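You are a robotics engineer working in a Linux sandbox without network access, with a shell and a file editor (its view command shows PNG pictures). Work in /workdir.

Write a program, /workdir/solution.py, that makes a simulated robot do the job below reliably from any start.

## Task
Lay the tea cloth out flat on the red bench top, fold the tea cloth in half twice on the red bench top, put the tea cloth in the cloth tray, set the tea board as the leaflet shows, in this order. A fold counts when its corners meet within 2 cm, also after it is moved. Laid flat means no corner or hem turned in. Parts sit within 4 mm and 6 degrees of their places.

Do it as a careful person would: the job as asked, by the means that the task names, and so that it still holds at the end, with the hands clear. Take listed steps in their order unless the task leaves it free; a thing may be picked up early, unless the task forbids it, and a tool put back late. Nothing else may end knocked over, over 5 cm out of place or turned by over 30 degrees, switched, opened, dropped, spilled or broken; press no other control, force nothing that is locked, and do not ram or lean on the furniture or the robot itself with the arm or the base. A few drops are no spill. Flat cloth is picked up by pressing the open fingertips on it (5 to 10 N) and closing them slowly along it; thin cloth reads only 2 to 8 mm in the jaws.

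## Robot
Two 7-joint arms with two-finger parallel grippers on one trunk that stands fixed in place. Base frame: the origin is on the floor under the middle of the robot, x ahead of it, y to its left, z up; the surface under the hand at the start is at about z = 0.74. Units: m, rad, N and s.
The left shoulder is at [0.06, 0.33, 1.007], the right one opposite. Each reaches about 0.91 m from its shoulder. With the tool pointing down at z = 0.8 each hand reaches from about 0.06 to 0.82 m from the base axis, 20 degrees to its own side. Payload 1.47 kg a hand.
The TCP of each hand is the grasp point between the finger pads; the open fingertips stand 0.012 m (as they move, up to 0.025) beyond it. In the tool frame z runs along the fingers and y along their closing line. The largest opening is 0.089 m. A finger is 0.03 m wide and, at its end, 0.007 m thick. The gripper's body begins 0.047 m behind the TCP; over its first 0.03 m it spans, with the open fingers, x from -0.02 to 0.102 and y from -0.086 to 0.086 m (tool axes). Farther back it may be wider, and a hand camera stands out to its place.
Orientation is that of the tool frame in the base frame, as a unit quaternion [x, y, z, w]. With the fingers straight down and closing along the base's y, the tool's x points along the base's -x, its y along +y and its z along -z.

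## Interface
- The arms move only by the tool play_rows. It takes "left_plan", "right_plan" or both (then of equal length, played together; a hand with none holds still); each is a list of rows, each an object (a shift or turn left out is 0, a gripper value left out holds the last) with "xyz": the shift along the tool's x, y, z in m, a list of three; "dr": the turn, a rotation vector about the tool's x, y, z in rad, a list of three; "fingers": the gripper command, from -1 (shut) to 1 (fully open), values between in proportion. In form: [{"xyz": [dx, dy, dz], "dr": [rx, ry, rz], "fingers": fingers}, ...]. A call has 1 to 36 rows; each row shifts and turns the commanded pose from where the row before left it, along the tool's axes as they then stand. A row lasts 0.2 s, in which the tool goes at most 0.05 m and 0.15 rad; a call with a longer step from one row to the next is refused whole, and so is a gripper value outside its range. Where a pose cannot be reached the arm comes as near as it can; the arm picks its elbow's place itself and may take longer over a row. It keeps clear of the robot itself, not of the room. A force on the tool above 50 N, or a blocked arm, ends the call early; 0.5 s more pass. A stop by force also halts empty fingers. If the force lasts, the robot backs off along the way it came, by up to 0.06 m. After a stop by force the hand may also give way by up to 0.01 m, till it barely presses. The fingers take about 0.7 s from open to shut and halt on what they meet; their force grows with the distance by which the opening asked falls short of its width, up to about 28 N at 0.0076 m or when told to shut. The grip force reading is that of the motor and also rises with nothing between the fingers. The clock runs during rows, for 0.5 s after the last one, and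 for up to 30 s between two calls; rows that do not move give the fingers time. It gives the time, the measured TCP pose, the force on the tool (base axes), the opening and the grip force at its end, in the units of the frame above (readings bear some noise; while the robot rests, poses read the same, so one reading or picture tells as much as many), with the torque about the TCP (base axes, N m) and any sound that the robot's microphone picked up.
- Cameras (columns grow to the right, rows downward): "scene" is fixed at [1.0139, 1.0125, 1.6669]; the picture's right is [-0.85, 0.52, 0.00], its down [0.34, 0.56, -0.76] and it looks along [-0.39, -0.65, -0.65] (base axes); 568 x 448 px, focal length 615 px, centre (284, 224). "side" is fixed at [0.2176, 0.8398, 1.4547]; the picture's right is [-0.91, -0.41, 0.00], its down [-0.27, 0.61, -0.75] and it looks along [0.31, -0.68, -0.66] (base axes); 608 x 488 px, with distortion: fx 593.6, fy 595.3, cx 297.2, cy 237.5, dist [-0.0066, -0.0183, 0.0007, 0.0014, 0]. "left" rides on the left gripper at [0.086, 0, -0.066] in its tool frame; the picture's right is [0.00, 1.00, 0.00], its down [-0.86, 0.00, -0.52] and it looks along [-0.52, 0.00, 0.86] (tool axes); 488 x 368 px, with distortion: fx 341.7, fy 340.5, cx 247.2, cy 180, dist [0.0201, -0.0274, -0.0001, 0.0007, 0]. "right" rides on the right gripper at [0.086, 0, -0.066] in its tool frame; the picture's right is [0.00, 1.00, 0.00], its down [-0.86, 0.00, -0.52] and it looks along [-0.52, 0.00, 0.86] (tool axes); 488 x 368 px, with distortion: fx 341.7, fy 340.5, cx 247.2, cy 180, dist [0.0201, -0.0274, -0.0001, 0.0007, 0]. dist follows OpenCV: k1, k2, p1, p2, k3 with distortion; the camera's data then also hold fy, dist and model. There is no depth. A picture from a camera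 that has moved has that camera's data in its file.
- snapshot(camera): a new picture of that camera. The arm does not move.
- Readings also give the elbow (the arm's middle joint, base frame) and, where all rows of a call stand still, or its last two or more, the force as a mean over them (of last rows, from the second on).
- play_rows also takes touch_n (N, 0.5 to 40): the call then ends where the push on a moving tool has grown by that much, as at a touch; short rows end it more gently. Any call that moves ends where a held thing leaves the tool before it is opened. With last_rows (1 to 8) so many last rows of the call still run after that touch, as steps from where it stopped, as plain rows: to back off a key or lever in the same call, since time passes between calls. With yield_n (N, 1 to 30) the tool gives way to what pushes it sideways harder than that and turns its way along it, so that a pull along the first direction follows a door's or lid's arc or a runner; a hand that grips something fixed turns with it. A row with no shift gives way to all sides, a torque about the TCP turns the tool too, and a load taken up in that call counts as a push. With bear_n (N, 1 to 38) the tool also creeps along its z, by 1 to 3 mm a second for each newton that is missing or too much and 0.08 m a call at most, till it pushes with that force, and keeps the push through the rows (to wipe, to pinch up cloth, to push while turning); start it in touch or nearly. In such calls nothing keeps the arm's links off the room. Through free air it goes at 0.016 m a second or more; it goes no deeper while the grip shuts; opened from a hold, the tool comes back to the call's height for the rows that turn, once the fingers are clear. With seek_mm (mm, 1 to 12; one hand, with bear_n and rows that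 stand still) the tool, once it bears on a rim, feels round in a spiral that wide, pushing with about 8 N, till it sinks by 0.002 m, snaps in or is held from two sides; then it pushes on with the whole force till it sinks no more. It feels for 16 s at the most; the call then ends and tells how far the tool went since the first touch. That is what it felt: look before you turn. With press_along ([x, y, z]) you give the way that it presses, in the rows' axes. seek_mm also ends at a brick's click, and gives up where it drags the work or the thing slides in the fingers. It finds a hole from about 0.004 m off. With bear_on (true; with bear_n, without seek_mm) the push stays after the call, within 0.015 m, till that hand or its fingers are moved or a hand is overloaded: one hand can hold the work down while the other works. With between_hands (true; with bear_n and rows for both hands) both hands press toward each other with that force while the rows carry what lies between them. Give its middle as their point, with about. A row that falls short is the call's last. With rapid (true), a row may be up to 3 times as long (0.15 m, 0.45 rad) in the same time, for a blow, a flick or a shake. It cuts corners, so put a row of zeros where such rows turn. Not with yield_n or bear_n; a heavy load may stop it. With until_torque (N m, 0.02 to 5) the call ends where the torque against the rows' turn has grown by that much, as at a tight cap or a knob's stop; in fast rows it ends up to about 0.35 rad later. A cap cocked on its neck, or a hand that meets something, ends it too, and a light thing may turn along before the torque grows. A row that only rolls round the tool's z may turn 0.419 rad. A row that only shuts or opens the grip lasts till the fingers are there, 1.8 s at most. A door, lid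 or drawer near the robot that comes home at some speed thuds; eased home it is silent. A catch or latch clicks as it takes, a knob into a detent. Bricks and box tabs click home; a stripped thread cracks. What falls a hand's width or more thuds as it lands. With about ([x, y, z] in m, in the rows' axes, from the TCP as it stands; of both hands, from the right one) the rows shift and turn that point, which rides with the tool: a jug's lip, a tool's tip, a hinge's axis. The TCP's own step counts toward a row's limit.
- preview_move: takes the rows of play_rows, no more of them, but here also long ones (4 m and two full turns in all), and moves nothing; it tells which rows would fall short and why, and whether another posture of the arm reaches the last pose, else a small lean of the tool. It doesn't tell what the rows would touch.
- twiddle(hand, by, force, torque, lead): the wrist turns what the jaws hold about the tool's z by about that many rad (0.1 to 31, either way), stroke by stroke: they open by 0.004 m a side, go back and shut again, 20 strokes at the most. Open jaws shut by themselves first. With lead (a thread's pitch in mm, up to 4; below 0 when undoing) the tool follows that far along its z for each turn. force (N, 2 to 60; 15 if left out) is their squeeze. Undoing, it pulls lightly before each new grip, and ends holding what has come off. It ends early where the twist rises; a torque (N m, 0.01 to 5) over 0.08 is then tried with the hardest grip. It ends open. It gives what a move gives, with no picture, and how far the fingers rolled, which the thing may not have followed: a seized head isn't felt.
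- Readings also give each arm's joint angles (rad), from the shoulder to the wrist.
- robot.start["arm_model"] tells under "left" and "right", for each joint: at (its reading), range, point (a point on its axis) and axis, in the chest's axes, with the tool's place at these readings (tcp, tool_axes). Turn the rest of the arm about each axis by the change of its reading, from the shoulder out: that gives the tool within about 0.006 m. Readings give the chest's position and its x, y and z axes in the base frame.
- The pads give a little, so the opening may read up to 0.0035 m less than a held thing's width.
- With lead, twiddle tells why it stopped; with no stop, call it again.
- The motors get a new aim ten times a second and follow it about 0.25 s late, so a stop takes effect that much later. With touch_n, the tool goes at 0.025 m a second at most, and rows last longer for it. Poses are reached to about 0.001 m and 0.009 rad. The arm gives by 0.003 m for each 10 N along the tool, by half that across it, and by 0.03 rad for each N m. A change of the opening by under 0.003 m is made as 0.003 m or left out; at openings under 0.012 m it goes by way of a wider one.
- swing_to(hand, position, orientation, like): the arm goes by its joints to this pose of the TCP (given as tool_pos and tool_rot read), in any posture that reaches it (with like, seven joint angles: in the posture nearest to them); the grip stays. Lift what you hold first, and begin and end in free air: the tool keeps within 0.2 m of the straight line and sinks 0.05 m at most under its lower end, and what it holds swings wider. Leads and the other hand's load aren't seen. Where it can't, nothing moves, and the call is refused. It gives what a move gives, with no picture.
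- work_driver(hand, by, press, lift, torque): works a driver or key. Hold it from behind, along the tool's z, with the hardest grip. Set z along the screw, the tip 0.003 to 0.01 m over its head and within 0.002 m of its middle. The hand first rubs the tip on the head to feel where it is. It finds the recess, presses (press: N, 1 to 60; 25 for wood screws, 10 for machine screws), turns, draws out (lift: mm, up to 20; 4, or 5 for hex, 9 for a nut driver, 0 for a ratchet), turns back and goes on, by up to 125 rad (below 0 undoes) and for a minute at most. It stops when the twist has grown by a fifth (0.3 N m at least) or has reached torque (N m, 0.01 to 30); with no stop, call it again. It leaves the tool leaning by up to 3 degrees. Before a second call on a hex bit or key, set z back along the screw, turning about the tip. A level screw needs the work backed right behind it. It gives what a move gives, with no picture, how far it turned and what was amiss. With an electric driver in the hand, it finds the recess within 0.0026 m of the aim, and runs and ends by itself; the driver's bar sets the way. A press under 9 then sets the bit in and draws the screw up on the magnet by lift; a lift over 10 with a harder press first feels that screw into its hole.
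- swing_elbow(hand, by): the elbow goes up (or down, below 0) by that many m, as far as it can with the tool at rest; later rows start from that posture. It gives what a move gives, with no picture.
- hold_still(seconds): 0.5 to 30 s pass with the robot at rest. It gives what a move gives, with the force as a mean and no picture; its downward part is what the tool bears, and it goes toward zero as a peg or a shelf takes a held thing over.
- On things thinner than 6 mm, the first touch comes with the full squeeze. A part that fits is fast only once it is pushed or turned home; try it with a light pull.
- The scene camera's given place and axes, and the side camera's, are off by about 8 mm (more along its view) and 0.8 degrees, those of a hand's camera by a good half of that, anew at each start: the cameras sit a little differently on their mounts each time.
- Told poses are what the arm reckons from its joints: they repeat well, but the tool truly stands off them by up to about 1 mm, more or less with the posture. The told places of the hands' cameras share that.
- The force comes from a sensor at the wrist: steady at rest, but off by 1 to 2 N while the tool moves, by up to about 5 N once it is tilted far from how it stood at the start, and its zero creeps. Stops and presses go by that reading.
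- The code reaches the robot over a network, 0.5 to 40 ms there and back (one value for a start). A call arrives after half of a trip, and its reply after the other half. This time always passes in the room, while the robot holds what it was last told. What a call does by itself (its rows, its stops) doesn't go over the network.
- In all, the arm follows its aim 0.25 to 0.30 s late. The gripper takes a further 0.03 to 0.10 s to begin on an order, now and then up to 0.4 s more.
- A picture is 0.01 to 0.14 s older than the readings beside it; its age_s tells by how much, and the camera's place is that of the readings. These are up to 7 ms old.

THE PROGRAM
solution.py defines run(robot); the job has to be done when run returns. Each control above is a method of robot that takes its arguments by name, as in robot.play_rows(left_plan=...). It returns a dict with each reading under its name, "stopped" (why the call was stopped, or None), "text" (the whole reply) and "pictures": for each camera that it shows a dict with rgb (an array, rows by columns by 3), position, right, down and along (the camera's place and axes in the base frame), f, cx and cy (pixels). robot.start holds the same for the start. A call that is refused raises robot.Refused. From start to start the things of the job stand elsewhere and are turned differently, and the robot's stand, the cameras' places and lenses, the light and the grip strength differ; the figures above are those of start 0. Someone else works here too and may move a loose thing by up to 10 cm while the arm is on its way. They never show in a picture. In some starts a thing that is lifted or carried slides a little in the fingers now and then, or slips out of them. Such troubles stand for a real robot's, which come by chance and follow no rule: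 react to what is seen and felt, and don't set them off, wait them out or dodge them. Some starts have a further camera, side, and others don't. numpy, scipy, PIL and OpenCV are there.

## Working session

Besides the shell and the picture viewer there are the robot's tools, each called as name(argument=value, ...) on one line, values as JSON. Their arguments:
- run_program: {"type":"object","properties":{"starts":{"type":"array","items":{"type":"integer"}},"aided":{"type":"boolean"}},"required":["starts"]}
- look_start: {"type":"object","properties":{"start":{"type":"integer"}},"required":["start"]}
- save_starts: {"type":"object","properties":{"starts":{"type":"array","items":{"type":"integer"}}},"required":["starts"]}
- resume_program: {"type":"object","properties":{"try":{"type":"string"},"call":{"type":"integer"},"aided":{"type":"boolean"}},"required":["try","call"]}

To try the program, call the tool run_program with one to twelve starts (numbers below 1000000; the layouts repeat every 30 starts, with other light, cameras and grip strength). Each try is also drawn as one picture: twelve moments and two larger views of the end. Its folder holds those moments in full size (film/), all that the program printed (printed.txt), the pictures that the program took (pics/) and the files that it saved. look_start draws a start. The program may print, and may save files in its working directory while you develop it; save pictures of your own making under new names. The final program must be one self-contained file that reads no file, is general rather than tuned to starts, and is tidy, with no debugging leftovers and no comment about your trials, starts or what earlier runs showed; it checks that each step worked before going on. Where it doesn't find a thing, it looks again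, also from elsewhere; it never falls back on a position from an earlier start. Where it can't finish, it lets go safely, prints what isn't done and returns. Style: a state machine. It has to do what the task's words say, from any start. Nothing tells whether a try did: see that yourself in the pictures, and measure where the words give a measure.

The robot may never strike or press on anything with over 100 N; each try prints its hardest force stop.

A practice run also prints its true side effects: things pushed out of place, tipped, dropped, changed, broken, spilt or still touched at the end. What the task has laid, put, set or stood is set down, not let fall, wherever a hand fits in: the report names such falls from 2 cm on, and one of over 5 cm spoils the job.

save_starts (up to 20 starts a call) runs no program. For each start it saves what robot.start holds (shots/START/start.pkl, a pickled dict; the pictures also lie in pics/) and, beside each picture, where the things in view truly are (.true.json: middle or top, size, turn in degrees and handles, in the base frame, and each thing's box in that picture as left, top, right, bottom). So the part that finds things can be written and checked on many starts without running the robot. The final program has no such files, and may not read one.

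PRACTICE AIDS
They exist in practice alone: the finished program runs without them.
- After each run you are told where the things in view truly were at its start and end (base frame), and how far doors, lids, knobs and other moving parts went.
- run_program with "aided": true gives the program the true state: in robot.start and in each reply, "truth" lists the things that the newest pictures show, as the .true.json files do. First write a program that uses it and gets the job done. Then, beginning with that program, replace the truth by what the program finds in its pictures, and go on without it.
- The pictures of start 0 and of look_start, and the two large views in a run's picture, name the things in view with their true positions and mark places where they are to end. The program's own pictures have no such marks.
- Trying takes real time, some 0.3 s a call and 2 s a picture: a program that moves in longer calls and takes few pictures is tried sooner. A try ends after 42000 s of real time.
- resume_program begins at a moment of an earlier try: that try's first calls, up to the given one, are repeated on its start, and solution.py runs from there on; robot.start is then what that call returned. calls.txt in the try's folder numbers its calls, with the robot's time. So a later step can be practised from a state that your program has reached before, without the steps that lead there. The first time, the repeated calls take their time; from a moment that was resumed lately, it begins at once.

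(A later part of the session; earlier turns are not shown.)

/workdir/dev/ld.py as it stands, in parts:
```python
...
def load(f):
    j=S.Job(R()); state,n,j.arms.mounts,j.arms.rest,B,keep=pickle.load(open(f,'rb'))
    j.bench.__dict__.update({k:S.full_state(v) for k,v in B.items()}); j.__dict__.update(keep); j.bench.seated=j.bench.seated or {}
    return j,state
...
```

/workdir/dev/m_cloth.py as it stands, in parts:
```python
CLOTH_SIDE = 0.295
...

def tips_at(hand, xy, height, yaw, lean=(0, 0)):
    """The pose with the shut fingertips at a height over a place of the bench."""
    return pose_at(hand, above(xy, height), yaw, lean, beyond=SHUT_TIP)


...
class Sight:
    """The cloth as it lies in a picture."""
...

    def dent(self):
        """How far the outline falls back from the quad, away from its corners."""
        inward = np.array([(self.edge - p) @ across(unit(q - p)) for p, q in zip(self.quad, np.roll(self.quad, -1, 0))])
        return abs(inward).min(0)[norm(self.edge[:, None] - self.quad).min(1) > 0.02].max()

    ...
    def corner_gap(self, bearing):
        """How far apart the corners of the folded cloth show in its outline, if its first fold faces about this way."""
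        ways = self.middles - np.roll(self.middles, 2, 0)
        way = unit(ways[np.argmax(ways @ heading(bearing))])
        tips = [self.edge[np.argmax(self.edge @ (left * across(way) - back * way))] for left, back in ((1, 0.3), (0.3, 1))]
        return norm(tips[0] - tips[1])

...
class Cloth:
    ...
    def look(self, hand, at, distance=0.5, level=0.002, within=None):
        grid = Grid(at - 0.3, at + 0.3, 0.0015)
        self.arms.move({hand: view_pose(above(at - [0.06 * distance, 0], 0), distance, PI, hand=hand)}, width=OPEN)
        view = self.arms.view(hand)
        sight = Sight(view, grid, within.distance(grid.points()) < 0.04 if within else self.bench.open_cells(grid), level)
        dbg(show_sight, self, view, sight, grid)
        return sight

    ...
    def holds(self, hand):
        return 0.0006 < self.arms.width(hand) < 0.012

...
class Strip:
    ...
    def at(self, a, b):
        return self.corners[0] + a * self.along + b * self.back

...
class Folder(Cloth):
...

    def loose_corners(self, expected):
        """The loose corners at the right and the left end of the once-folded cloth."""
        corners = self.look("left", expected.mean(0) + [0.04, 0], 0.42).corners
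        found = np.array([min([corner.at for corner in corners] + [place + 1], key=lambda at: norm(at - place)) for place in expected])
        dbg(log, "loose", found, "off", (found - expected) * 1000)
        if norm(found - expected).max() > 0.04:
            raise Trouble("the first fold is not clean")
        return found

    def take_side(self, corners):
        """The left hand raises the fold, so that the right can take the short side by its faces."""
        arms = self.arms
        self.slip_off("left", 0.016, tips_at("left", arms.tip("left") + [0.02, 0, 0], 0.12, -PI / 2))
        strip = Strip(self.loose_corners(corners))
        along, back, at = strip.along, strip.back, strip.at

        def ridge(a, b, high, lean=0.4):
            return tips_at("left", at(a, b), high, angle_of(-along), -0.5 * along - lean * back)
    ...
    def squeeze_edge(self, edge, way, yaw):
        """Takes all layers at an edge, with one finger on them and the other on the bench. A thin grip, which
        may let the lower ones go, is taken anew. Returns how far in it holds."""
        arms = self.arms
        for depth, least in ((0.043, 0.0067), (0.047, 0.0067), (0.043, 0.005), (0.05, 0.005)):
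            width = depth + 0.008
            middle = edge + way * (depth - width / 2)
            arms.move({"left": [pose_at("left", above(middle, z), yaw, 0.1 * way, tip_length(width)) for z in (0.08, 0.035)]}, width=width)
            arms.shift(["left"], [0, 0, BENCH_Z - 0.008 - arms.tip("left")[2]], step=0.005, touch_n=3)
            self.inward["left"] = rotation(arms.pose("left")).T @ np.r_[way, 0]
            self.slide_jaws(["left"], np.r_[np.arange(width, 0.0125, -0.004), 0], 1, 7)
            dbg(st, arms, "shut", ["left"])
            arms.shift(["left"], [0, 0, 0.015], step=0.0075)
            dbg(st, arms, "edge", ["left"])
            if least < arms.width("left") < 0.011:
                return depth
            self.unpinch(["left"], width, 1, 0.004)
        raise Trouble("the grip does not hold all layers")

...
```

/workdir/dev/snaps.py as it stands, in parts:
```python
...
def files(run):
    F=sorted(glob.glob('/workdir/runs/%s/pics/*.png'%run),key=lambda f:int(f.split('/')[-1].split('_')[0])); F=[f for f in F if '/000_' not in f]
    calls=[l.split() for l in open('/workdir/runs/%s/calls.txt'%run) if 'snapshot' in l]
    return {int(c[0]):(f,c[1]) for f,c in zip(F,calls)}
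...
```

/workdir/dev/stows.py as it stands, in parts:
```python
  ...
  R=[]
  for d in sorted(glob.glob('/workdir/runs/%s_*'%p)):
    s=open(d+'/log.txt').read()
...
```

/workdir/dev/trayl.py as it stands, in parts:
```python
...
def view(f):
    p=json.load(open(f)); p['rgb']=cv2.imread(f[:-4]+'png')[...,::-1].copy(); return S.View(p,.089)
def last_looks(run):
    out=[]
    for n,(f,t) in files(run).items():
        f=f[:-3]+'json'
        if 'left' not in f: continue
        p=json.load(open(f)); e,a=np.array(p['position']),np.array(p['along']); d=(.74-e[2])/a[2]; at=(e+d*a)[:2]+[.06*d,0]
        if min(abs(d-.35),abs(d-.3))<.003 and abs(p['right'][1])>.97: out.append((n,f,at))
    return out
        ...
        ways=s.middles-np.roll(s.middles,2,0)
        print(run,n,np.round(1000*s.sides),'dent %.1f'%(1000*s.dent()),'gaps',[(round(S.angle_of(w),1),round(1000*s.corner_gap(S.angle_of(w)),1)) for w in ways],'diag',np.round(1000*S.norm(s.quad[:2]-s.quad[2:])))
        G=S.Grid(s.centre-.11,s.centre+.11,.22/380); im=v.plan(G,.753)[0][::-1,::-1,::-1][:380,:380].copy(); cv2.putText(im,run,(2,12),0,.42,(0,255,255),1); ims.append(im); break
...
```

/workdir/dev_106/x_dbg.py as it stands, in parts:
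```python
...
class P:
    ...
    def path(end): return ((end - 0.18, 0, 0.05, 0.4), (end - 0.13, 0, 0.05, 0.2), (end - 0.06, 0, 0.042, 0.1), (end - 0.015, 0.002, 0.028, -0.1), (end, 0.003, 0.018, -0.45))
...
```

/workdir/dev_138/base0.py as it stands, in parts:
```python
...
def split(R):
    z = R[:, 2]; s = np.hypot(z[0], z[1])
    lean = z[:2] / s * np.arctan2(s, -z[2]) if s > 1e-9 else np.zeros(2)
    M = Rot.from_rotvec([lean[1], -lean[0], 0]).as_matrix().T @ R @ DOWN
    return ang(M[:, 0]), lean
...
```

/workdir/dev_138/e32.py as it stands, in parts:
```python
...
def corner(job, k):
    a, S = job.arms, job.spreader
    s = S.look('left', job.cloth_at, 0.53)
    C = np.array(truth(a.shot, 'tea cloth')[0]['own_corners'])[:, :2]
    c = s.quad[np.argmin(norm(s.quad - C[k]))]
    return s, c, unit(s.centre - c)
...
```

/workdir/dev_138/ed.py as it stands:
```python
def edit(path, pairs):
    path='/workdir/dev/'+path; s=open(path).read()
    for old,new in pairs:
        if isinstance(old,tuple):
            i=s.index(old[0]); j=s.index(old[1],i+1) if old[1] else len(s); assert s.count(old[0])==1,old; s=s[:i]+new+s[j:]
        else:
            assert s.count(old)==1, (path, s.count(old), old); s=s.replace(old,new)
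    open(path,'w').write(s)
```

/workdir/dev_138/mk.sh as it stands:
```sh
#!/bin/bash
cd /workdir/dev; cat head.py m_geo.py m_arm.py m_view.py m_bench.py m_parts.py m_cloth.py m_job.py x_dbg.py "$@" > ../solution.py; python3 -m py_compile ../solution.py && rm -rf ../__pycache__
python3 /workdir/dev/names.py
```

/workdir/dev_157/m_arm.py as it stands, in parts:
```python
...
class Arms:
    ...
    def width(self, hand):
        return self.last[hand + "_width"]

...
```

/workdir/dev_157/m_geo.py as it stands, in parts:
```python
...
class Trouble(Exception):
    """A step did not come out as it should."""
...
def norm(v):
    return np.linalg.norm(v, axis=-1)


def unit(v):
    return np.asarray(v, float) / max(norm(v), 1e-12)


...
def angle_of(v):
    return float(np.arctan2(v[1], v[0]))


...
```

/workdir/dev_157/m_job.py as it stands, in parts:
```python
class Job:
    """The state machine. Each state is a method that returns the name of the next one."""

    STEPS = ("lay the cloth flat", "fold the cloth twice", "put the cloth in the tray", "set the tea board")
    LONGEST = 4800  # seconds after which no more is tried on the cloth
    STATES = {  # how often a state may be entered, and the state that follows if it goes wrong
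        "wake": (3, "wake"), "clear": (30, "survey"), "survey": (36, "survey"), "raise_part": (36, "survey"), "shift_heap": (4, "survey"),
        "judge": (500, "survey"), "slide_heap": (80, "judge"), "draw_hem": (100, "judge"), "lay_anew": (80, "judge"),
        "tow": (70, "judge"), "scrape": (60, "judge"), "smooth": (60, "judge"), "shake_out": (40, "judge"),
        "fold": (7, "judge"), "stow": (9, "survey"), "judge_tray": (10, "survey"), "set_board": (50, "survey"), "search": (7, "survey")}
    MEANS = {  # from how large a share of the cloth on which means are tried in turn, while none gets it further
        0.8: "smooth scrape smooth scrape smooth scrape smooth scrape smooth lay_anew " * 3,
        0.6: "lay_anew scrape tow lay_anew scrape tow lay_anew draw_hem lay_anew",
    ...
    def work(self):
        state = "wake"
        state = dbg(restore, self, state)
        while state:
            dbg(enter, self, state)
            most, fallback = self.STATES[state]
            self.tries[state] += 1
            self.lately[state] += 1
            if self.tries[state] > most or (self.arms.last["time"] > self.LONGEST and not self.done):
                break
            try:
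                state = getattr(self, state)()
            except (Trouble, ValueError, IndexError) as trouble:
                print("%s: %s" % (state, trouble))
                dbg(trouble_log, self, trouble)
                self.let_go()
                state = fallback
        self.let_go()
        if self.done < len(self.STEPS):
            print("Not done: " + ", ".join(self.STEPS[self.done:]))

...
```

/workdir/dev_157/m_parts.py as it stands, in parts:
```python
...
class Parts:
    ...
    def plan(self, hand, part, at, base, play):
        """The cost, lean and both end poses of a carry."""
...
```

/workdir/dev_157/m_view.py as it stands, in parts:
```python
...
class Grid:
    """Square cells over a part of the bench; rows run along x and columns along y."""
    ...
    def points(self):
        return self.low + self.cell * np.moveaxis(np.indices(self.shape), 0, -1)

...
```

View /workdir/view/a.png

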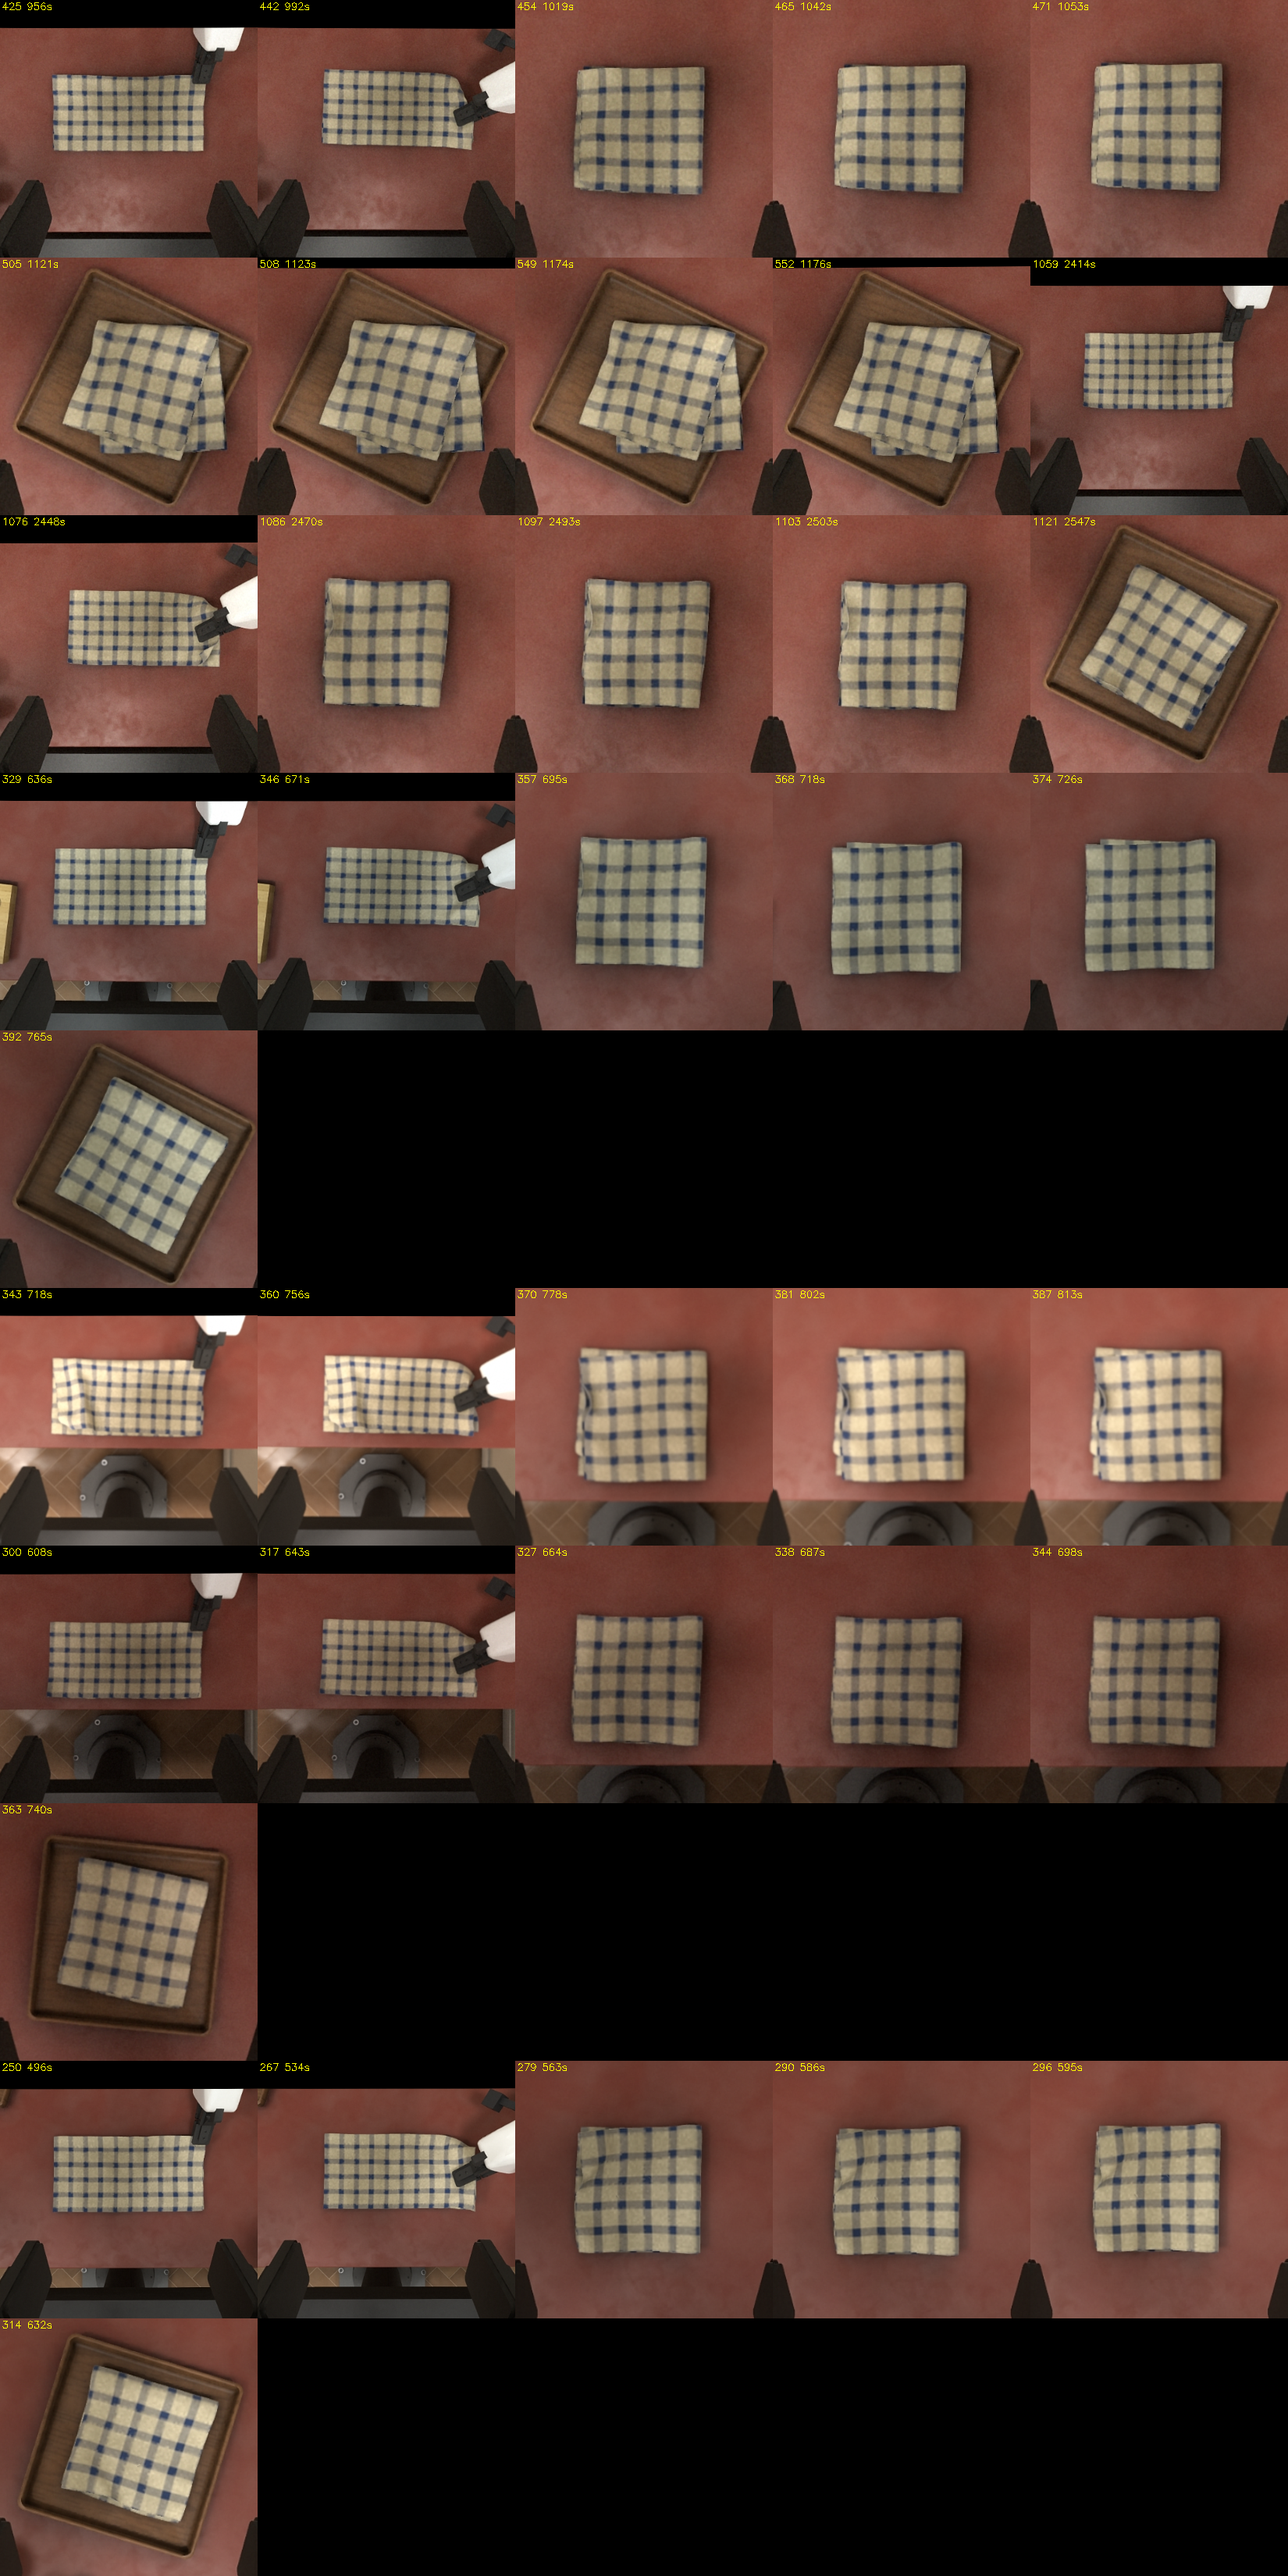

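```bash
cd /workdir; for r in 138 146 156; do echo $r $(for d in runs/${r}_*; do tail -1 $d/calls.txt | cut -d' ' -f2; done); done; nproc; uptime; cat dev/final.py; ls runs | sed 's/.*start//' | sort -n | uniq | awk '$1>600' | tr '\n' ' '; grep -h " edge " runs/1[34]*/log.txt 2>/dev/null | cut -c1-150 | head -40
```

```text
138 1687.3 2255.8 1847.1 1257.7 3518.9 1677.3 1209.5 5208.4 1337.8 1264.1 1275.1 1428.2
146 1411.8 2499.8 1163.1 1691.5 3329.3 1310.1 3084.0 2059.4 1239.3 1191.5 3449.7 1360.8
156 1499.5 1879.2 1394.2 1289.9 1535.0 8975.1 7788.1 7050.5 1329.3 1975.6 1250.2 2094.8
2
 02:54:48 up 1 day,  5:45,  0 users,  load average: 0.15, 0.10, 0.03
"""builds the clean solution.py"""
import re, subprocess
parts = [open('/workdir/dev/%s.py' % n).read().strip('\n') for n in 'm_geo m_arm m_view m_bench m_parts m_cloth m_job'.split()]
src = open('/workdir/dev/top.py').read() + '\n\n\n'.join(parts) + '\n\n\ndef run(robot):\n    Job(robot).work()\n'
src = '\n'.join(l for l in src.split('\n') if not re.match(r'\s*(\w+ = )?dbg\(', l))
src = src.replace('self.shot = self.robot.snapshot(camera=hand)\n        view = View(self.shot["pictures"][hand],', 'picture = self.robot.snapshot(camera=hand)["pictures"][hand]\n        view = View(picture,')
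assert 'dbg' not in src and 'log(' not in src.replace('np.log(', '') and '.shot' not in src
compile(src, 'solution.py', 'exec')
open('/workdir/solution.py', 'w').write(src)
subprocess.run(['python3', '/workdir/dev/names.py'])
print(len(src.split('\n')), 'lines')
609 644 645 646 647 648 649 650 651 652 653 654 655 660 661 662 663 664 665 666 667 668 669 686 687 688 689 690 691 692 693 694 695 702 703 722 726 727 728 729 730 731 734 735 736 737 738    edge | l [.445 .074 .754] w0.0067 
   edge | l [.442 .073 .753] w0.0087 
   edge | l [.444 .05  .755] w0.0065 
   edge | l [.464 .009 .755] w0.0071 
   edge | l [.461 .048 .754] w0.0081 
   edge | l [ .512 -.036  .754] w0.006 
   edge | l [ .456 -.033  .754] w0.0076 
   edge | l [.465 .08  .754] w0.0077 
   edge | l [.44  .035 .754] w0.0072 
   edge | l [.444 .086 .754] w0.0065 
   edge | l [.447 .01  .753] w0.008 
   edge | l [.446 .053 .753] w0.0072 
   edge | l [.444 .05  .754] w0.0081 
   edge | l [ .443 -.049  .754] w0.0084 
   edge | l [.431 .053 .754] w0.008 
   edge | l [.442 .051 .754] w0.0088 
   edge | l [ .444 -.062  .754] w0.0081 
   edge | l [.456 .056 .754] w0.0081 
   edge | l [.451 .042 .755] w0.007 
   edge | l [ .442 -.08   .753] w0.0081 
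   edge | l [.508 .031 .753] w0.0064 
   edge | l [.534 .087 .755] w0.0116 
   edge | l [.528 .086 .755] w0.0064 
   edge | l [.385 .088 .757] w0.0076 
   edge | l [.459 .085 .754] w0.0072 
   edge | l [.446 .032 .754] w0.0069 
   edge | l [.44  .081 .755] w0.0072 
   edge | l [.442 .015 .755] w0.0068 
   edge | l [.446 .108 .754] w0.0076 
   edge | l [.447 .057 .753] w0.0115 
   edge | l [.44  .056 .754] w0.0115 
   edge | l [.452 .056 .755] w0.0 
   edge | l [.42  .052 .754] w0.0081 
   edge | l [ .439 -.051  .754] w0.0076 
   edge | l [.438 .055 .755] w0.008 
   edge | l [.446 .046 .754] w0.007 
   edge | l [.502 .048 .753] w0.008 
   edge | l [.455 .051 .755] w0.0076 
   edge | l [ .445 -.078  .752] w0.0074 
   edge | l [.442 .033 .754] w0.0081 
```

```bash
cd /workdir; python3 dev/looks.py 158_start729 js 12 160 | tail -1 | cut -c1-1500; cat runs/1[345]*_start*/printed.txt | cut -c1-70 | sort | uniq -c | sort -rn | head -24
```

```text
165 195_left.json; 178 210_left.json; 193 227_left.json; 205 240_left.json; 209 245_left.json; 213 249_left.json; 228 266_left.json; 243 282_left.json; 264 306_left.json; 285 328_left.json; 304 349_left.json; 330 377_left.json; 356 405_left.json; 382 432_left.json; 398 449_left.json; 420 472_left.json; 429 481_left.json; 450 503_left.json; 465 519_left.json; 486 541_left.json; 501 557_left.json; 517 573_left.json; 538 595_left.json; 557 615_left.json; 579 638_left.json; 591 650_left.json; 617 677_left.json; 643 704_left.json; 670 732_left.json; 696 759_left.json; 722 785_left.json; 739 803_left.json; 758 823_left.json; 784 849_left.json; 810 876_left.json; 826 892_left.json; 843 910_left.json; 855 922_left.json; 866 933_left.json; 872 939_left.json; 891 959_left.json; 894 962_left.json; 941 1009_left.json; 944 1012_left.json; 969 1038_left.json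; 986 1055_left.json; 1003 1073_left.json; 1018 1088_left.json; 1039 1109_left.json; 1055 1126_left.json; 1059 1130_left.json; 1063 1134_left.json; 1080 1151_left.json; 1098 1169_left.json; 1110 1182_left.json; 1125 1197_left.json; 1137 1209_left.json; 1152 1224_left.json; 1167 1240_left.json; 1188 1261_left.json; 1209 1282_left.json; 1228 1302_left.json; 1240 1314_left.json; 1268 1343_left.json; 1296 1371_left.json; 1308 1383_left.json; 1335 1411_left.json; 1361 1437_left.json; 1377 1453_left.json; 1394 1470_left.json; 1406 1483_left.json; 1417 1494_left.json; 1420 1497_left.json; 1427 1504_left.json; 1451 1528_left.json; 1466 1543_lef
     29 set_board: the pot is not in view
     17 set_board: the caddy is not in view
     16 set_board: the lid is not in view
      9 stow: the grip does not hold all layers
      9 lay_anew: the pinch holds no cloth
      8 clear: the grip on the cup is not right
      7 set_board: the caddy does not go into its place
      7 letting go: the left hand fell short
      5 set_board: the grip on the cup is not right
      5 clear: the grip on the strainer is not right
      4 set_board: the pot does not go into its place
      4 set_board: the cup does not go into its place
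      4 scrape: the left hand fell short
      4 draw_hem: the left hand fell short
      4 clear: the grip on the lid is not right
      3 set_board: the caddy is not where it was
      3 set_board: a move was stopped: stopped in row 5 (left hand): the held 
      3 letting go: the right hand fell short
      3 fold: the short side was not taken whole
      3 fold: the folds are not clean
      3 fold: the first fold is not clean
      3 draw_hem: a move was stopped: stopped in row 3 (left hand): the force 
      3 clear: the left hand fell short
      3 clear: the grip on the pot is not right
```

View /workdir/view/a.png

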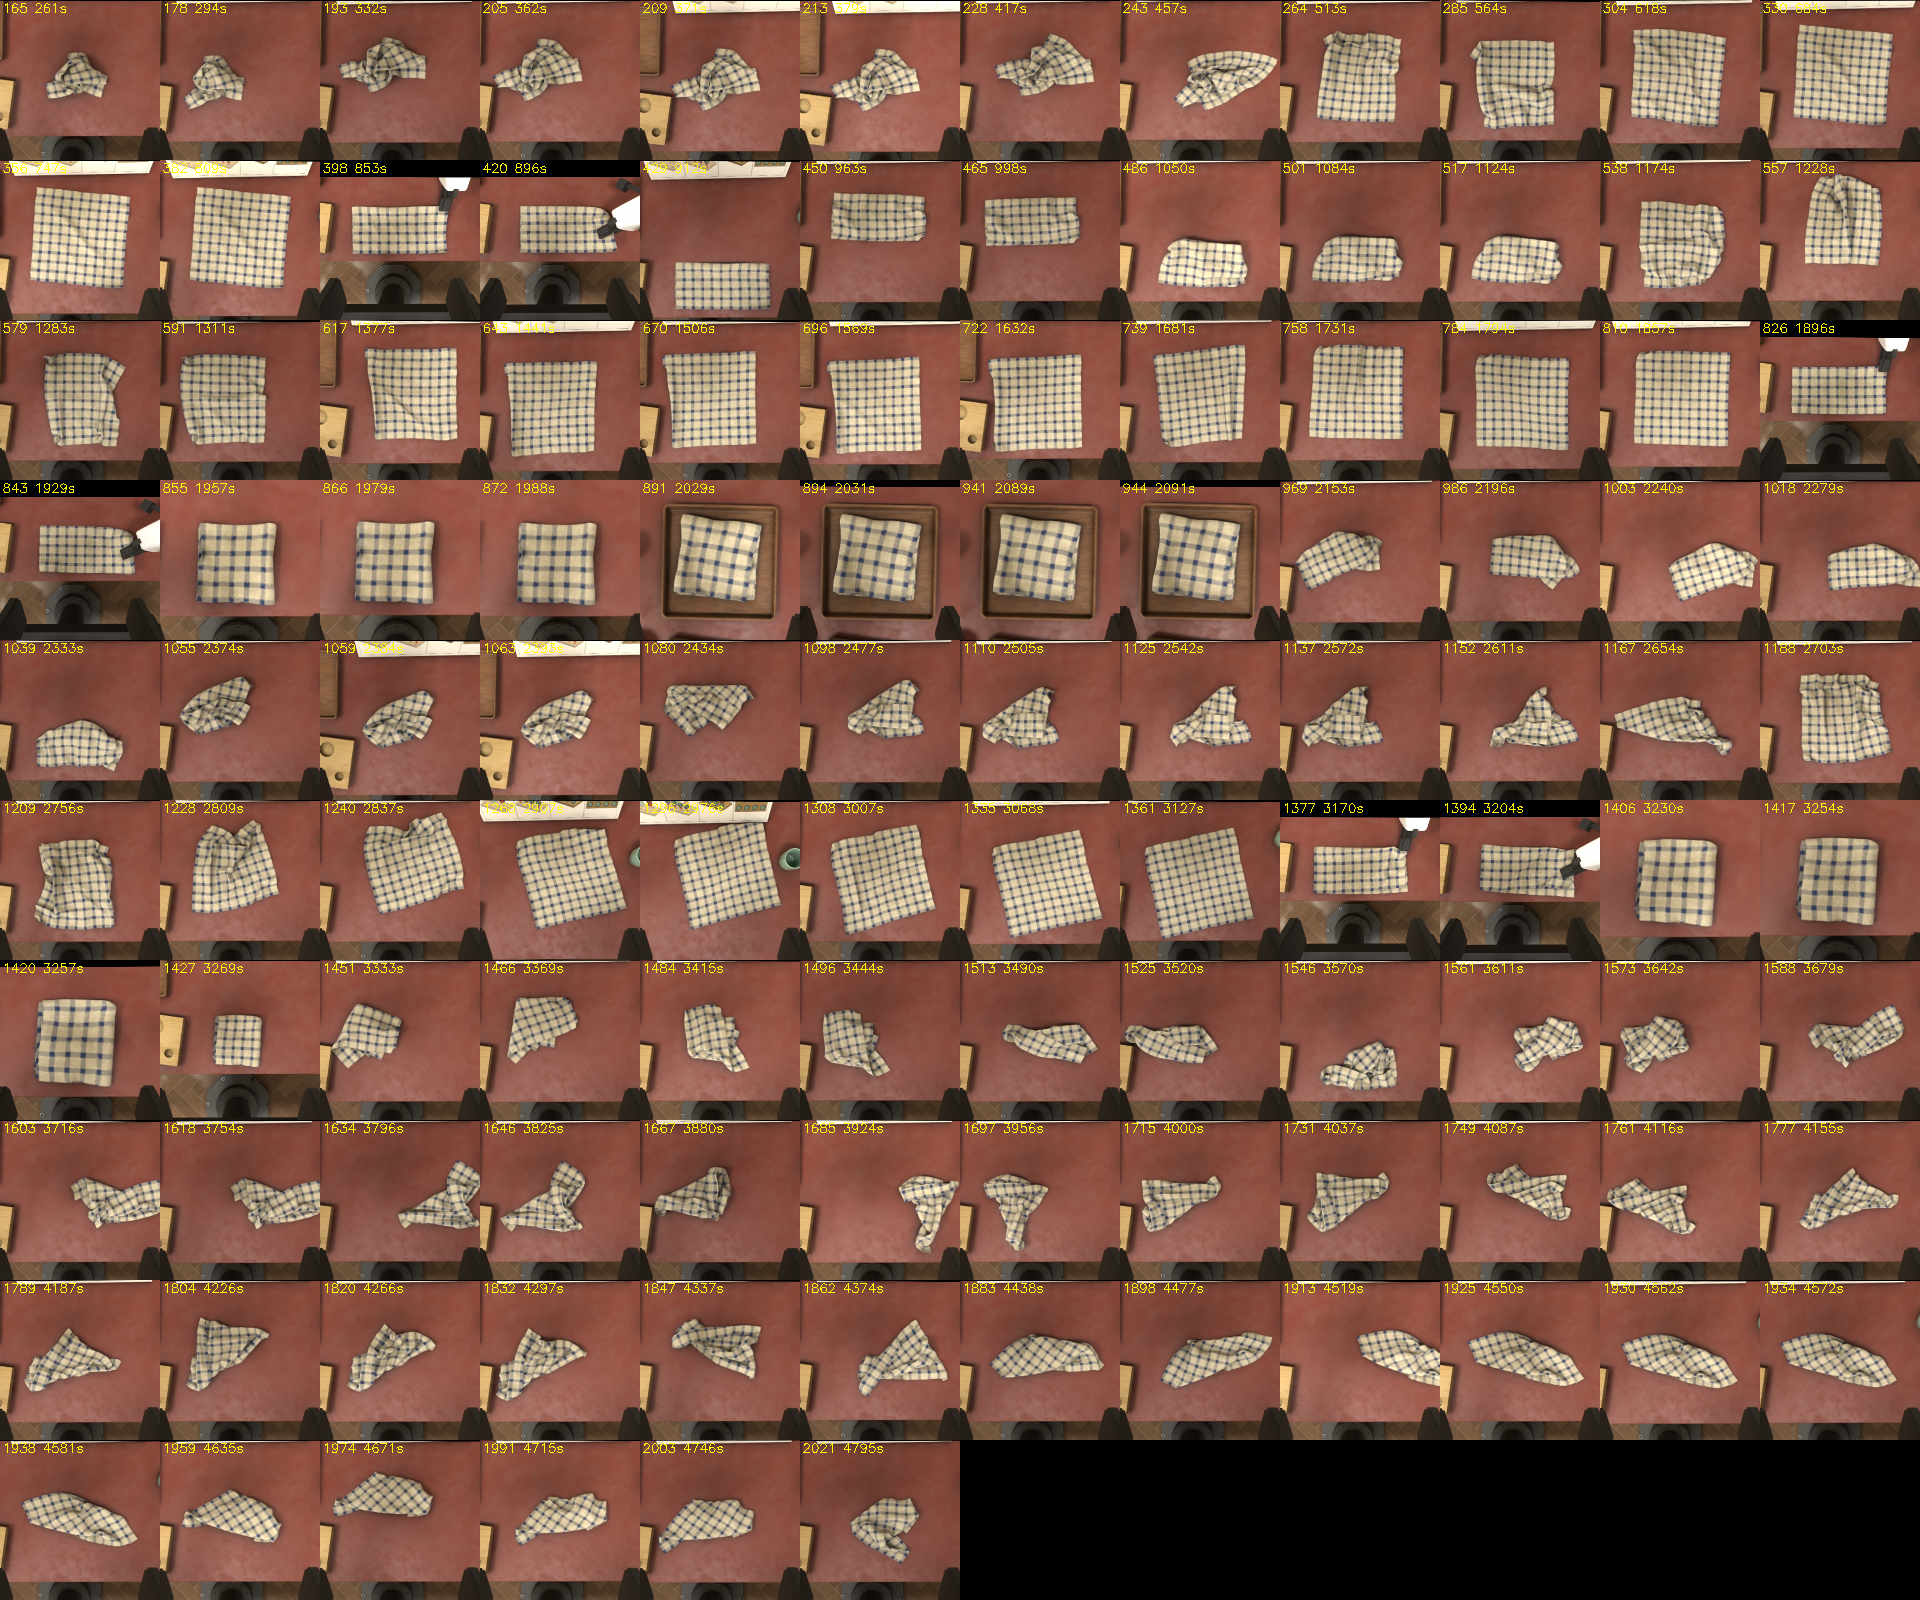

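```bash
cd /workdir; sed -n 59,100p dev/m_cloth.py; cat dev/ld.py | head -20; grep -l "first fold is not clean" runs/1[345]*/printed.txt; cat > /tmp/c.py <<'E'
import sys,json,glob; sys.path.insert(0,'/workdir/dev')
from ld import *
from snaps import files
from trayl import view
D=files('158_start729'); ims=[]
for n in (398,420,843,866,891,894,1417,1420):
    f=D[n][0][:-3]+'json'; p=json.load(open(f)); e,a=np.array(p['position']),np.array(p['along']); d=(.74-e[2])/a[2]; at=(e+d*a)[:2]+[.06*d,0]
    v=view(f); G=S.Grid(at-.3,at+.3,.0015); P=G.points()
    strip=d>.4; lev=.002 if strip else .013 if n in(891,894) else .008
    s=S.Sight(v,G,(abs(P-at)<[.14,.18]).all(-1)&(P[...,0]>at[0]-.07) if strip else S.norm(P-at)<.125,lev)
    if strip: print(n,'expected',np.round(at-[.04,0]+[[0,-.1475],[0,.1475]],3).tolist(),[np.round(c.at,3).tolist() for c in s.corners])
    else:
        ways=s.middles-np.roll(s.middles,2,0)
        print(n,np.round(1000*s.sides,1),'dent %.1f'%(1000*s.dent()),[(round(S.angle_of(w),1),float(round(1000*s.corner_gap(S.angle_of(w)),1))) for w in ways])
    h=.2 if strip else .11; G=S.Grid(s.centre-h,s.centre+h,2*h/400); im=v.plan(G,.74+lev)[0][::-1,::-1,::-1][:400,:400].copy()
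    px=lambda q:(int(200-(q[1]-s.centre[1])*200/h),int(200-(q[0]-s.centre[0])*200/h))
    if strip:
        for q in s.edge[::2]: cv2.circle(im,px(q),0,(0,255,0))
        for c in s.corners: cv2.circle(im,px(c.at),5,(0,255,255))
    cv2.putText(im,str(n),(2,12),0,.42,(0,255,255),1); ims.append(im)
cv2.imwrite('/workdir/view/a.png',np.vstack([np.hstack(ims[i:i+4]) for i in (0,4)]))
E
python3 /tmp/c.py
```

```text
def bend_of(edge, span):
    """How far an outline turns at each point, over so many points to either side."""
    return np.angle(((np.roll(edge, -span, 0) - edge) @ [1, 1j]) / ((edge - np.roll(edge, span, 0)) @ [1, 1j]))


def peaks_of(bend, least):
    return np.flatnonzero((bend == ndimage.maximum_filter1d(bend, 15, mode="wrap")) & (bend > least))


def corners_of(edge):
    """The corners of an outline, with the straight edges that leave them."""
    corners = []
    for i in peaks_of(bend_of(edge, 9), 0.84):
        lines, hems = [], []
        for way in (1, -1):
            points = edge[(i + way * np.arange(160)) % len(edge)]
            count = 10
            while count < 159:
                sag = (points[3:count + 1] - points[3]) @ across(unit(points[count + 1] - points[3]))
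                if abs(sag).max() > 0.003 + 0.00005 * count:
                    break
                count += 1
            lines.append(fit_line(points[3:min(count, 36)]))
            hems.append(Hem(lines[-1][1], count * 0.002))
        angle = np.arccos(np.clip(hems[0].way @ hems[1].way, -1, 1))
        if 0.5 < angle < 2.3:
            tip = crossing(*lines)
            corners.append(Corner(tip if norm(tip - edge[i]) < 0.008 else edge[i], hems, abs(angle - PI / 2), i))
    return corners


def quad_of(edge):
    """The four corners that the straight sides of a roughly rectangular outline make."""
    box = cv2.boxPoints(cv2.minAreaRect((edge * 1000).astype(np.float32))) / 1000
    lines = []
    for p, q in zip(box, np.roll(box, -1, 0)):
        along, off = (edge - p) @ unit(q - p) / norm(q - p), abs((edge - p) @ across(unit(q - p)))
        points = edge[(along > 0.1) & (along < 0.9) & (off < 0.03)]
        lines.append(fit_line(points if len(points) >= 10 else np.array([p, q])))
    return np.array([crossing(lines[i - 1], lines[i]) for i in range(4)])


"""loads a saved state into a Job without a robot"""
import sys,pickle,os,glob; sys.path.insert(0,'/workdir')
import numpy as np,cv2
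start=pickle.load(open('/workdir/shots/0/start.pkl','rb'))
sys.path.insert(0,"/workdir/dev"); import soldev as S
class R:
    class Refused(Exception): pass
    start=start
def states(run): return sorted(glob.glob('/workdir/runs/%s/state*.pkl'%run),key=lambda f: float(f.split('state')[-1][:-4]))
def load(f):
    j=S.Job(R()); state,n,j.arms.mounts,j.arms.rest,B,keep=pickle.load(open(f,'rb'))
    j.bench.__dict__.update({k:S.full_state(v) for k,v in B.items()}); j.__dict__.update(keep); j.bench.seated=j.bench.seated or {}
    return j,state
def draw(b,extra=None,k=2):
    C=S.MAP.points(); im=np.zeros(S.MAP.shape+(3,),np.uint8); im[b.top]=(60,60,120)
    im[b.top&(b.hindrance(C,False)>0)]=(90,90,170)
    if extra is not None: im[extra]=(60,140,60)
    im[b.clutter]=(200,200,200)
    for box,c in((b.board,(0,200,230)),(b.tray,(30,80,130)),(b.leaflet,(255,255,255))): im[box.distance(C)<0]=c
    for p in b.loose: im[S.norm(C-p.at)<p.kind.radius]=(200,200,0) if b.hindrance(p.at,False)==0 else (0,0,255)
runs/138_start485/printed.txt
runs/146_start648/printed.txt
runs/158_start729/printed.txt
clock 02:55:25
398 expected [[0.352, -0.196], [0.352, 0.099]] [[0.351, -0.197], [0.496, 0.101], [0.349, 0.098]]
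420 expected [[0.353, -0.2], [0.353, 0.095]] [[0.499, 0.07], [0.353, 0.069]]
843 expected [[0.352, -0.197], [0.352, 0.098]] [[0.345, -0.225], [0.498, 0.074], [0.355, 0.077]]
866 [141.7 148.  139.8 143.7] dent 2.2 [(3.1, 9.4), (-1.6, 5.7), (-0.0, 5.7), (1.6, 7.5)]
891 [147.9 143.1 142.6 143.2] dent 2.6 [(3.0, 5.6), (-1.7, 7.5), (-0.1, 11.5), (1.5, 20.3)]
894 [147.8 143.3 141.6 142.8] dent 2.9 [(3.0, 5.6), (-1.7, 7.8), (-0.1, 9.7), (1.5, 19.6)]
1417 [144.  158.3 143.7 150.5] dent 2.1 [(3.1, 15.5), (-1.6, 11.6), (-0.1, 11.7), (1.5, 4.7)]
1420 [143.7 158.4 143.  150.3] dent 2.0 [(3.1, 19.2), (-1.6, 9.6), (-0.1, 9.7), (1.5, 7.1)]
```

View /workdir/view/a.png

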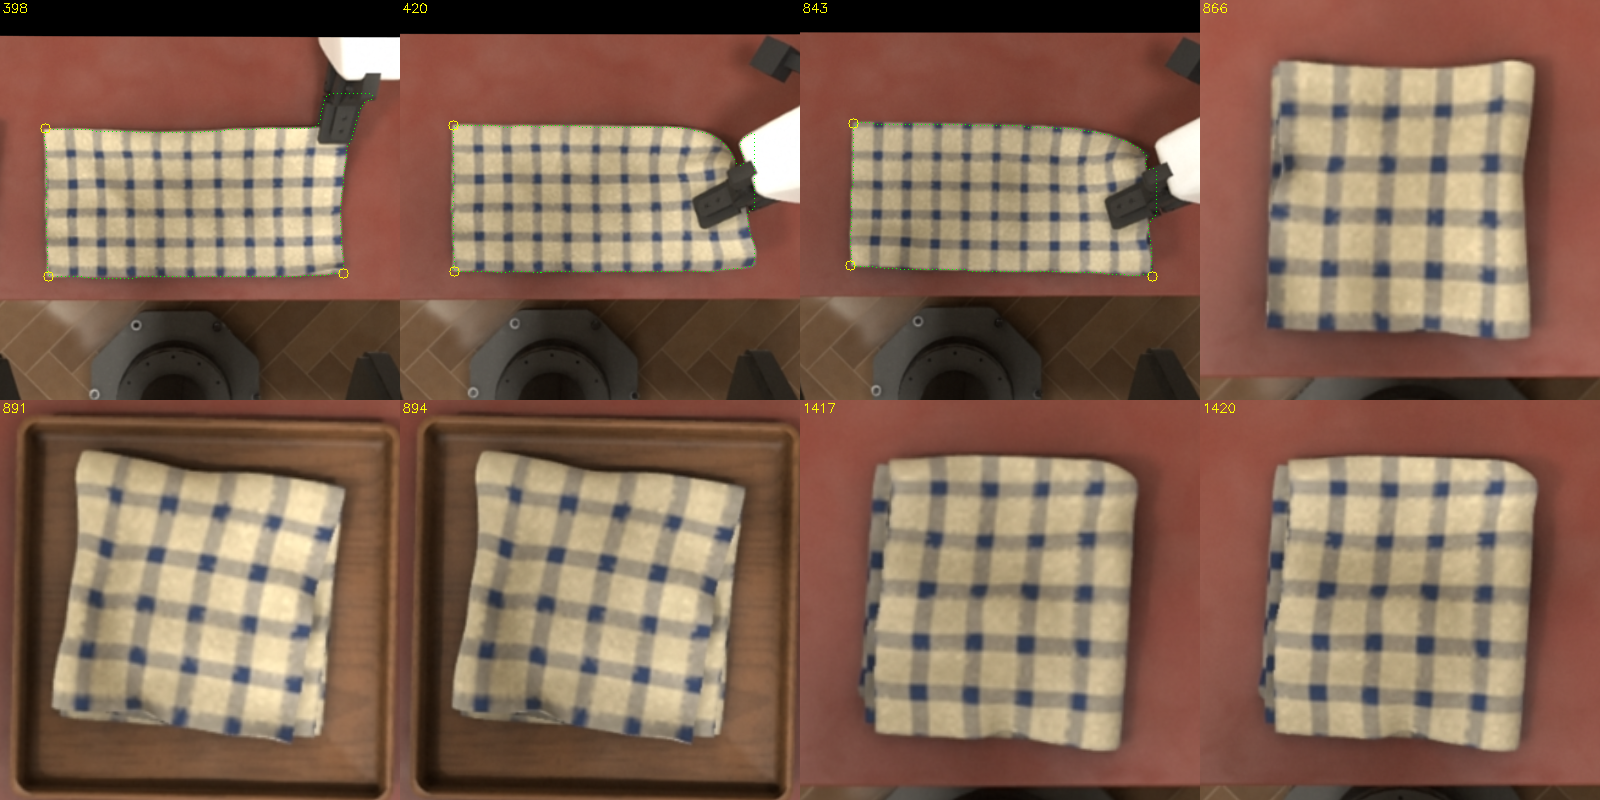

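```bash
cd /workdir/dev; cat > /tmp/ed1.py <<'E'
from ed import edit
edit('m_cloth.py',[
(('    def loose_corners(self, expected):','    def take_side(self'),
'''    def loose_corners(self, expected):
        """The loose corners at the right and the left end of the once-folded cloth. In doubt it looks twice."""
        for distance in (0.42, 0.45):
            sight = self.look("left", expected.mean(0) + [0.04, 0], distance)
            found = np.array([sight.corner_by(place, unit(place - other) - [1, 0]) for place, other in zip(expected, expected[::-1])])
            dbg(log, "loose", found, "off", (found - expected) * 1000)
            if norm(found - expected).max() < 0.055 and abs(norm(found[1] - found[0]) - CLOTH_SIDE) < 0.03:
                return found
        raise Trouble("the first fold is not clean")

'''),
('''    def dent(self):''',
'''    def corner_by(self, place, outward):
        """The corner that lies near a place or, if it is rounded, the outermost point of the outline there."""
        sharp = [corner.at for corner in self.corners if norm(corner.at - place) < 0.04]
        if sharp:
            return min(sharp, key=lambda at: norm(at - place))
        return self.edge[np.argmax(self.edge @ outward - (norm(self.edge - place) > 0.06))]

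    def dent(self):'''),
('''        """Takes all layers at an edge, with one finger on them and the other on the bench. A thin grip, which
        may let the lower ones go, is taken anew. Returns how far in it holds."""''',
'''        """Takes all layers at an edge, with one finger on them and the other on the bench. A thin or a bulky
        grip, which may let some of them go, is taken anew. Returns how far in it holds."""'''),
('for depth, least in ((0.043, 0.0067), (0.047, 0.0067), (0.043, 0.005), (0.05, 0.005)):','for depth, least, most in EDGE_GRIPS:'),
('if least < arms.width("left") < 0.011:','if least < arms.width("left") < most:'),
('''

def tips_at(hand''','''EDGE_GRIPS = (  # tried in turn on the folded cloth: how far in the grip begins, and how thick it may read
    (0.043, 0.0067, 0.011), (0.047, 0.0067, 0.011), (0.043, 0.005, 0.011), (0.05, 0.005, 0.011), (0.038, 0.0035, 0.014), (0.047, 0.0028, 0.02))


def tips_at(hand'''),
])
E
PYTHONPATH=$PYTHONPATH:. python3 /tmp/ed1.py; sed -n 9,18p m_cloth.py
```

```text
SIDE_OPENING = 0.06
FLAP_IN_JAWS = np.array([0.73, 0.56, -0.0163])  # how far the hem lands beyond the jaws, by the cloth that is missing outside them and that shows in them
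FLAP_TRACK = (  # in the second fold: how far the hand still has to go, its shift to the first fold, its height and its lean
    (0.18, 0, 0.05, 0.4), (0.13, 0, 0.05, 0.2), (0.06, 0, 0.042, 0.1), (0.015, 0.0015, 0.028, -0.1), (0, 0.0025, 0.018, -0.45))
EDGE_GRIPS = (  # tried in turn on the folded cloth: how far in the grip begins, and how thick it may read
    (0.043, 0.0067, 0.011), (0.047, 0.0067, 0.011), (0.043, 0.005, 0.011), (0.05, 0.005, 0.011), (0.038, 0.0035, 0.014), (0.047, 0.0028, 0.02))


def tips_at(hand, xy, height, yaw, lean=(0, 0)):
    """The pose with the shut fingertips at a height over a place of the bench."""
```

```bash
cd /workdir/dev; cat > /tmp/ed1.py <<'E'
from ed import edit
edit('m_job.py',[
('LONGEST = 4800  # seconds after which no more is tried on the cloth','LONGEST = 1400  # seconds allowed for getting the cloth flat; the whole job may take half as long again'),
('(self.arms.last["time"] > self.LONGEST and not self.done):','self.arms.last["time"] > self.LONGEST * (1.5 if self.done else 1):')])
E
PYTHONPATH=$PYTHONPATH:. python3 /tmp/ed1.py; cd ..; dev/mk.sh e30.py; (timeout 70 python3 dev/mock3.py -q 107 2>&1 | tail -8 | cut -c1-200) & 
cat > /tmp/c.py <<'E'
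import sys,json,glob; sys.path.insert(0,'/workdir/dev')
from ld import *
from snaps import files
from trayl import view
ims=[]; L=[]; O=[]
for run in sorted(sum([glob.glob('/workdir/runs/%s_*'%a) for a in (138,146,156,158)],[])):
  run=run.split('/')[-1]
  for n,(f,t) in files(run).items():
    if 'left' not in f: continue
    f=f[:-3]+'json'; p=json.load(open(f)); e,a=np.array(p['position']),np.array(p['along']); d=(.74-e[2])/a[2]; at=(e+d*a)[:2]+[.06*d,0]
    if abs(d-.42)>.003 or abs(p['right'][1])<.97: continue
    v=view(f); G=S.Grid(at-.21,at+.21,.0015); P=G.points()
    try: s=S.Sight(v,G,(abs(P-at)<[.14,.205]).all(-1)&(P[...,0]>at[0]-.06),.002)
    except Exception: continue
    if not .035<s.area<.055: continue
    ex=at-[.04,0]+np.array([[0,-.1475],[0,.1475]])
    found=np.array([s.corner_by(a,S.unit(a-b)-[1,0]) for a,b in zip(ex,ex[::-1])])
    old=all(any(S.norm(c.at-q)<.04 for c in s.corners) for q in ex)
    L.append(S.norm(found[1]-found[0])); O.append(S.norm(found-ex).max())
    new=O[-1]<.055 and abs(L[-1]-.295)<.03
    if not(old and new):
        print(run,n,'old',old,'new',new,'len %.3f off %.3f'%(L[-1],O[-1]))
        h=.2; G=S.Grid(s.centre-h,s.centre+h,2*h/400); im=v.plan(G,.742)[0][::-1,::-1,::-1][:400,:400].copy()
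        for q in found: cv2.circle(im,(int(200-(q[1]-s.centre[1])*200/h),int(200-(q[0]-s.centre[0])*200/h)),5,(0,255,255))
        cv2.putText(im,'%s %d'%(run,n),(2,92),0,.42,(0,255,255),1); ims.append(im[80:330])
print(len(L),'looks; length',np.round(np.percentile(L,[0,5,50,95,100]),3),'off',np.round(np.percentile(O,[50,90,100]),3))
ims+=[0*ims[0]]*(-len(ims)%4)
cv2.imwrite('/workdir/view/a.png',np.vstack([np.hstack(ims[i:i+4]) for i in range(0,len(ims),4)]))
E
timeout 70 python3 /tmp/c.py; wait
```

```text
clock 02:55:54
clock 02:55:54
== 107
zone [.525 .   ] near .325 far .76 parts 8
stow q [0 0 0]
   REACH left slide_jaws 0.657 [ 0.801  0.402  0.777  2.092  0.053 -0.039]
107 calls 581 time 1014 cpu 19 Counter({'set_board': 15, 'judge': 8, 'clear': 5, 'scrape': 3, 'smooth': 2, 'wake': 1, 'shake_out': 1, 'tow': 1, 'fold': 1, 'stow': 1, 'judge_tray': 1, 'survey': 1})
Traceback (most recent call last):
  File "/tmp/c.py", line 17, in <module>
    found=np.array([s.corner_by(a,S.unit(a-b)-[1,0]) for a,b in zip(ex,ex[::-1])])
                    ^^^^^^^^^^^
AttributeError: 'Sight' object has no attribute 'corner_by'. Did you mean: 'corner_gap'?
```

View /workdir/view/a.png

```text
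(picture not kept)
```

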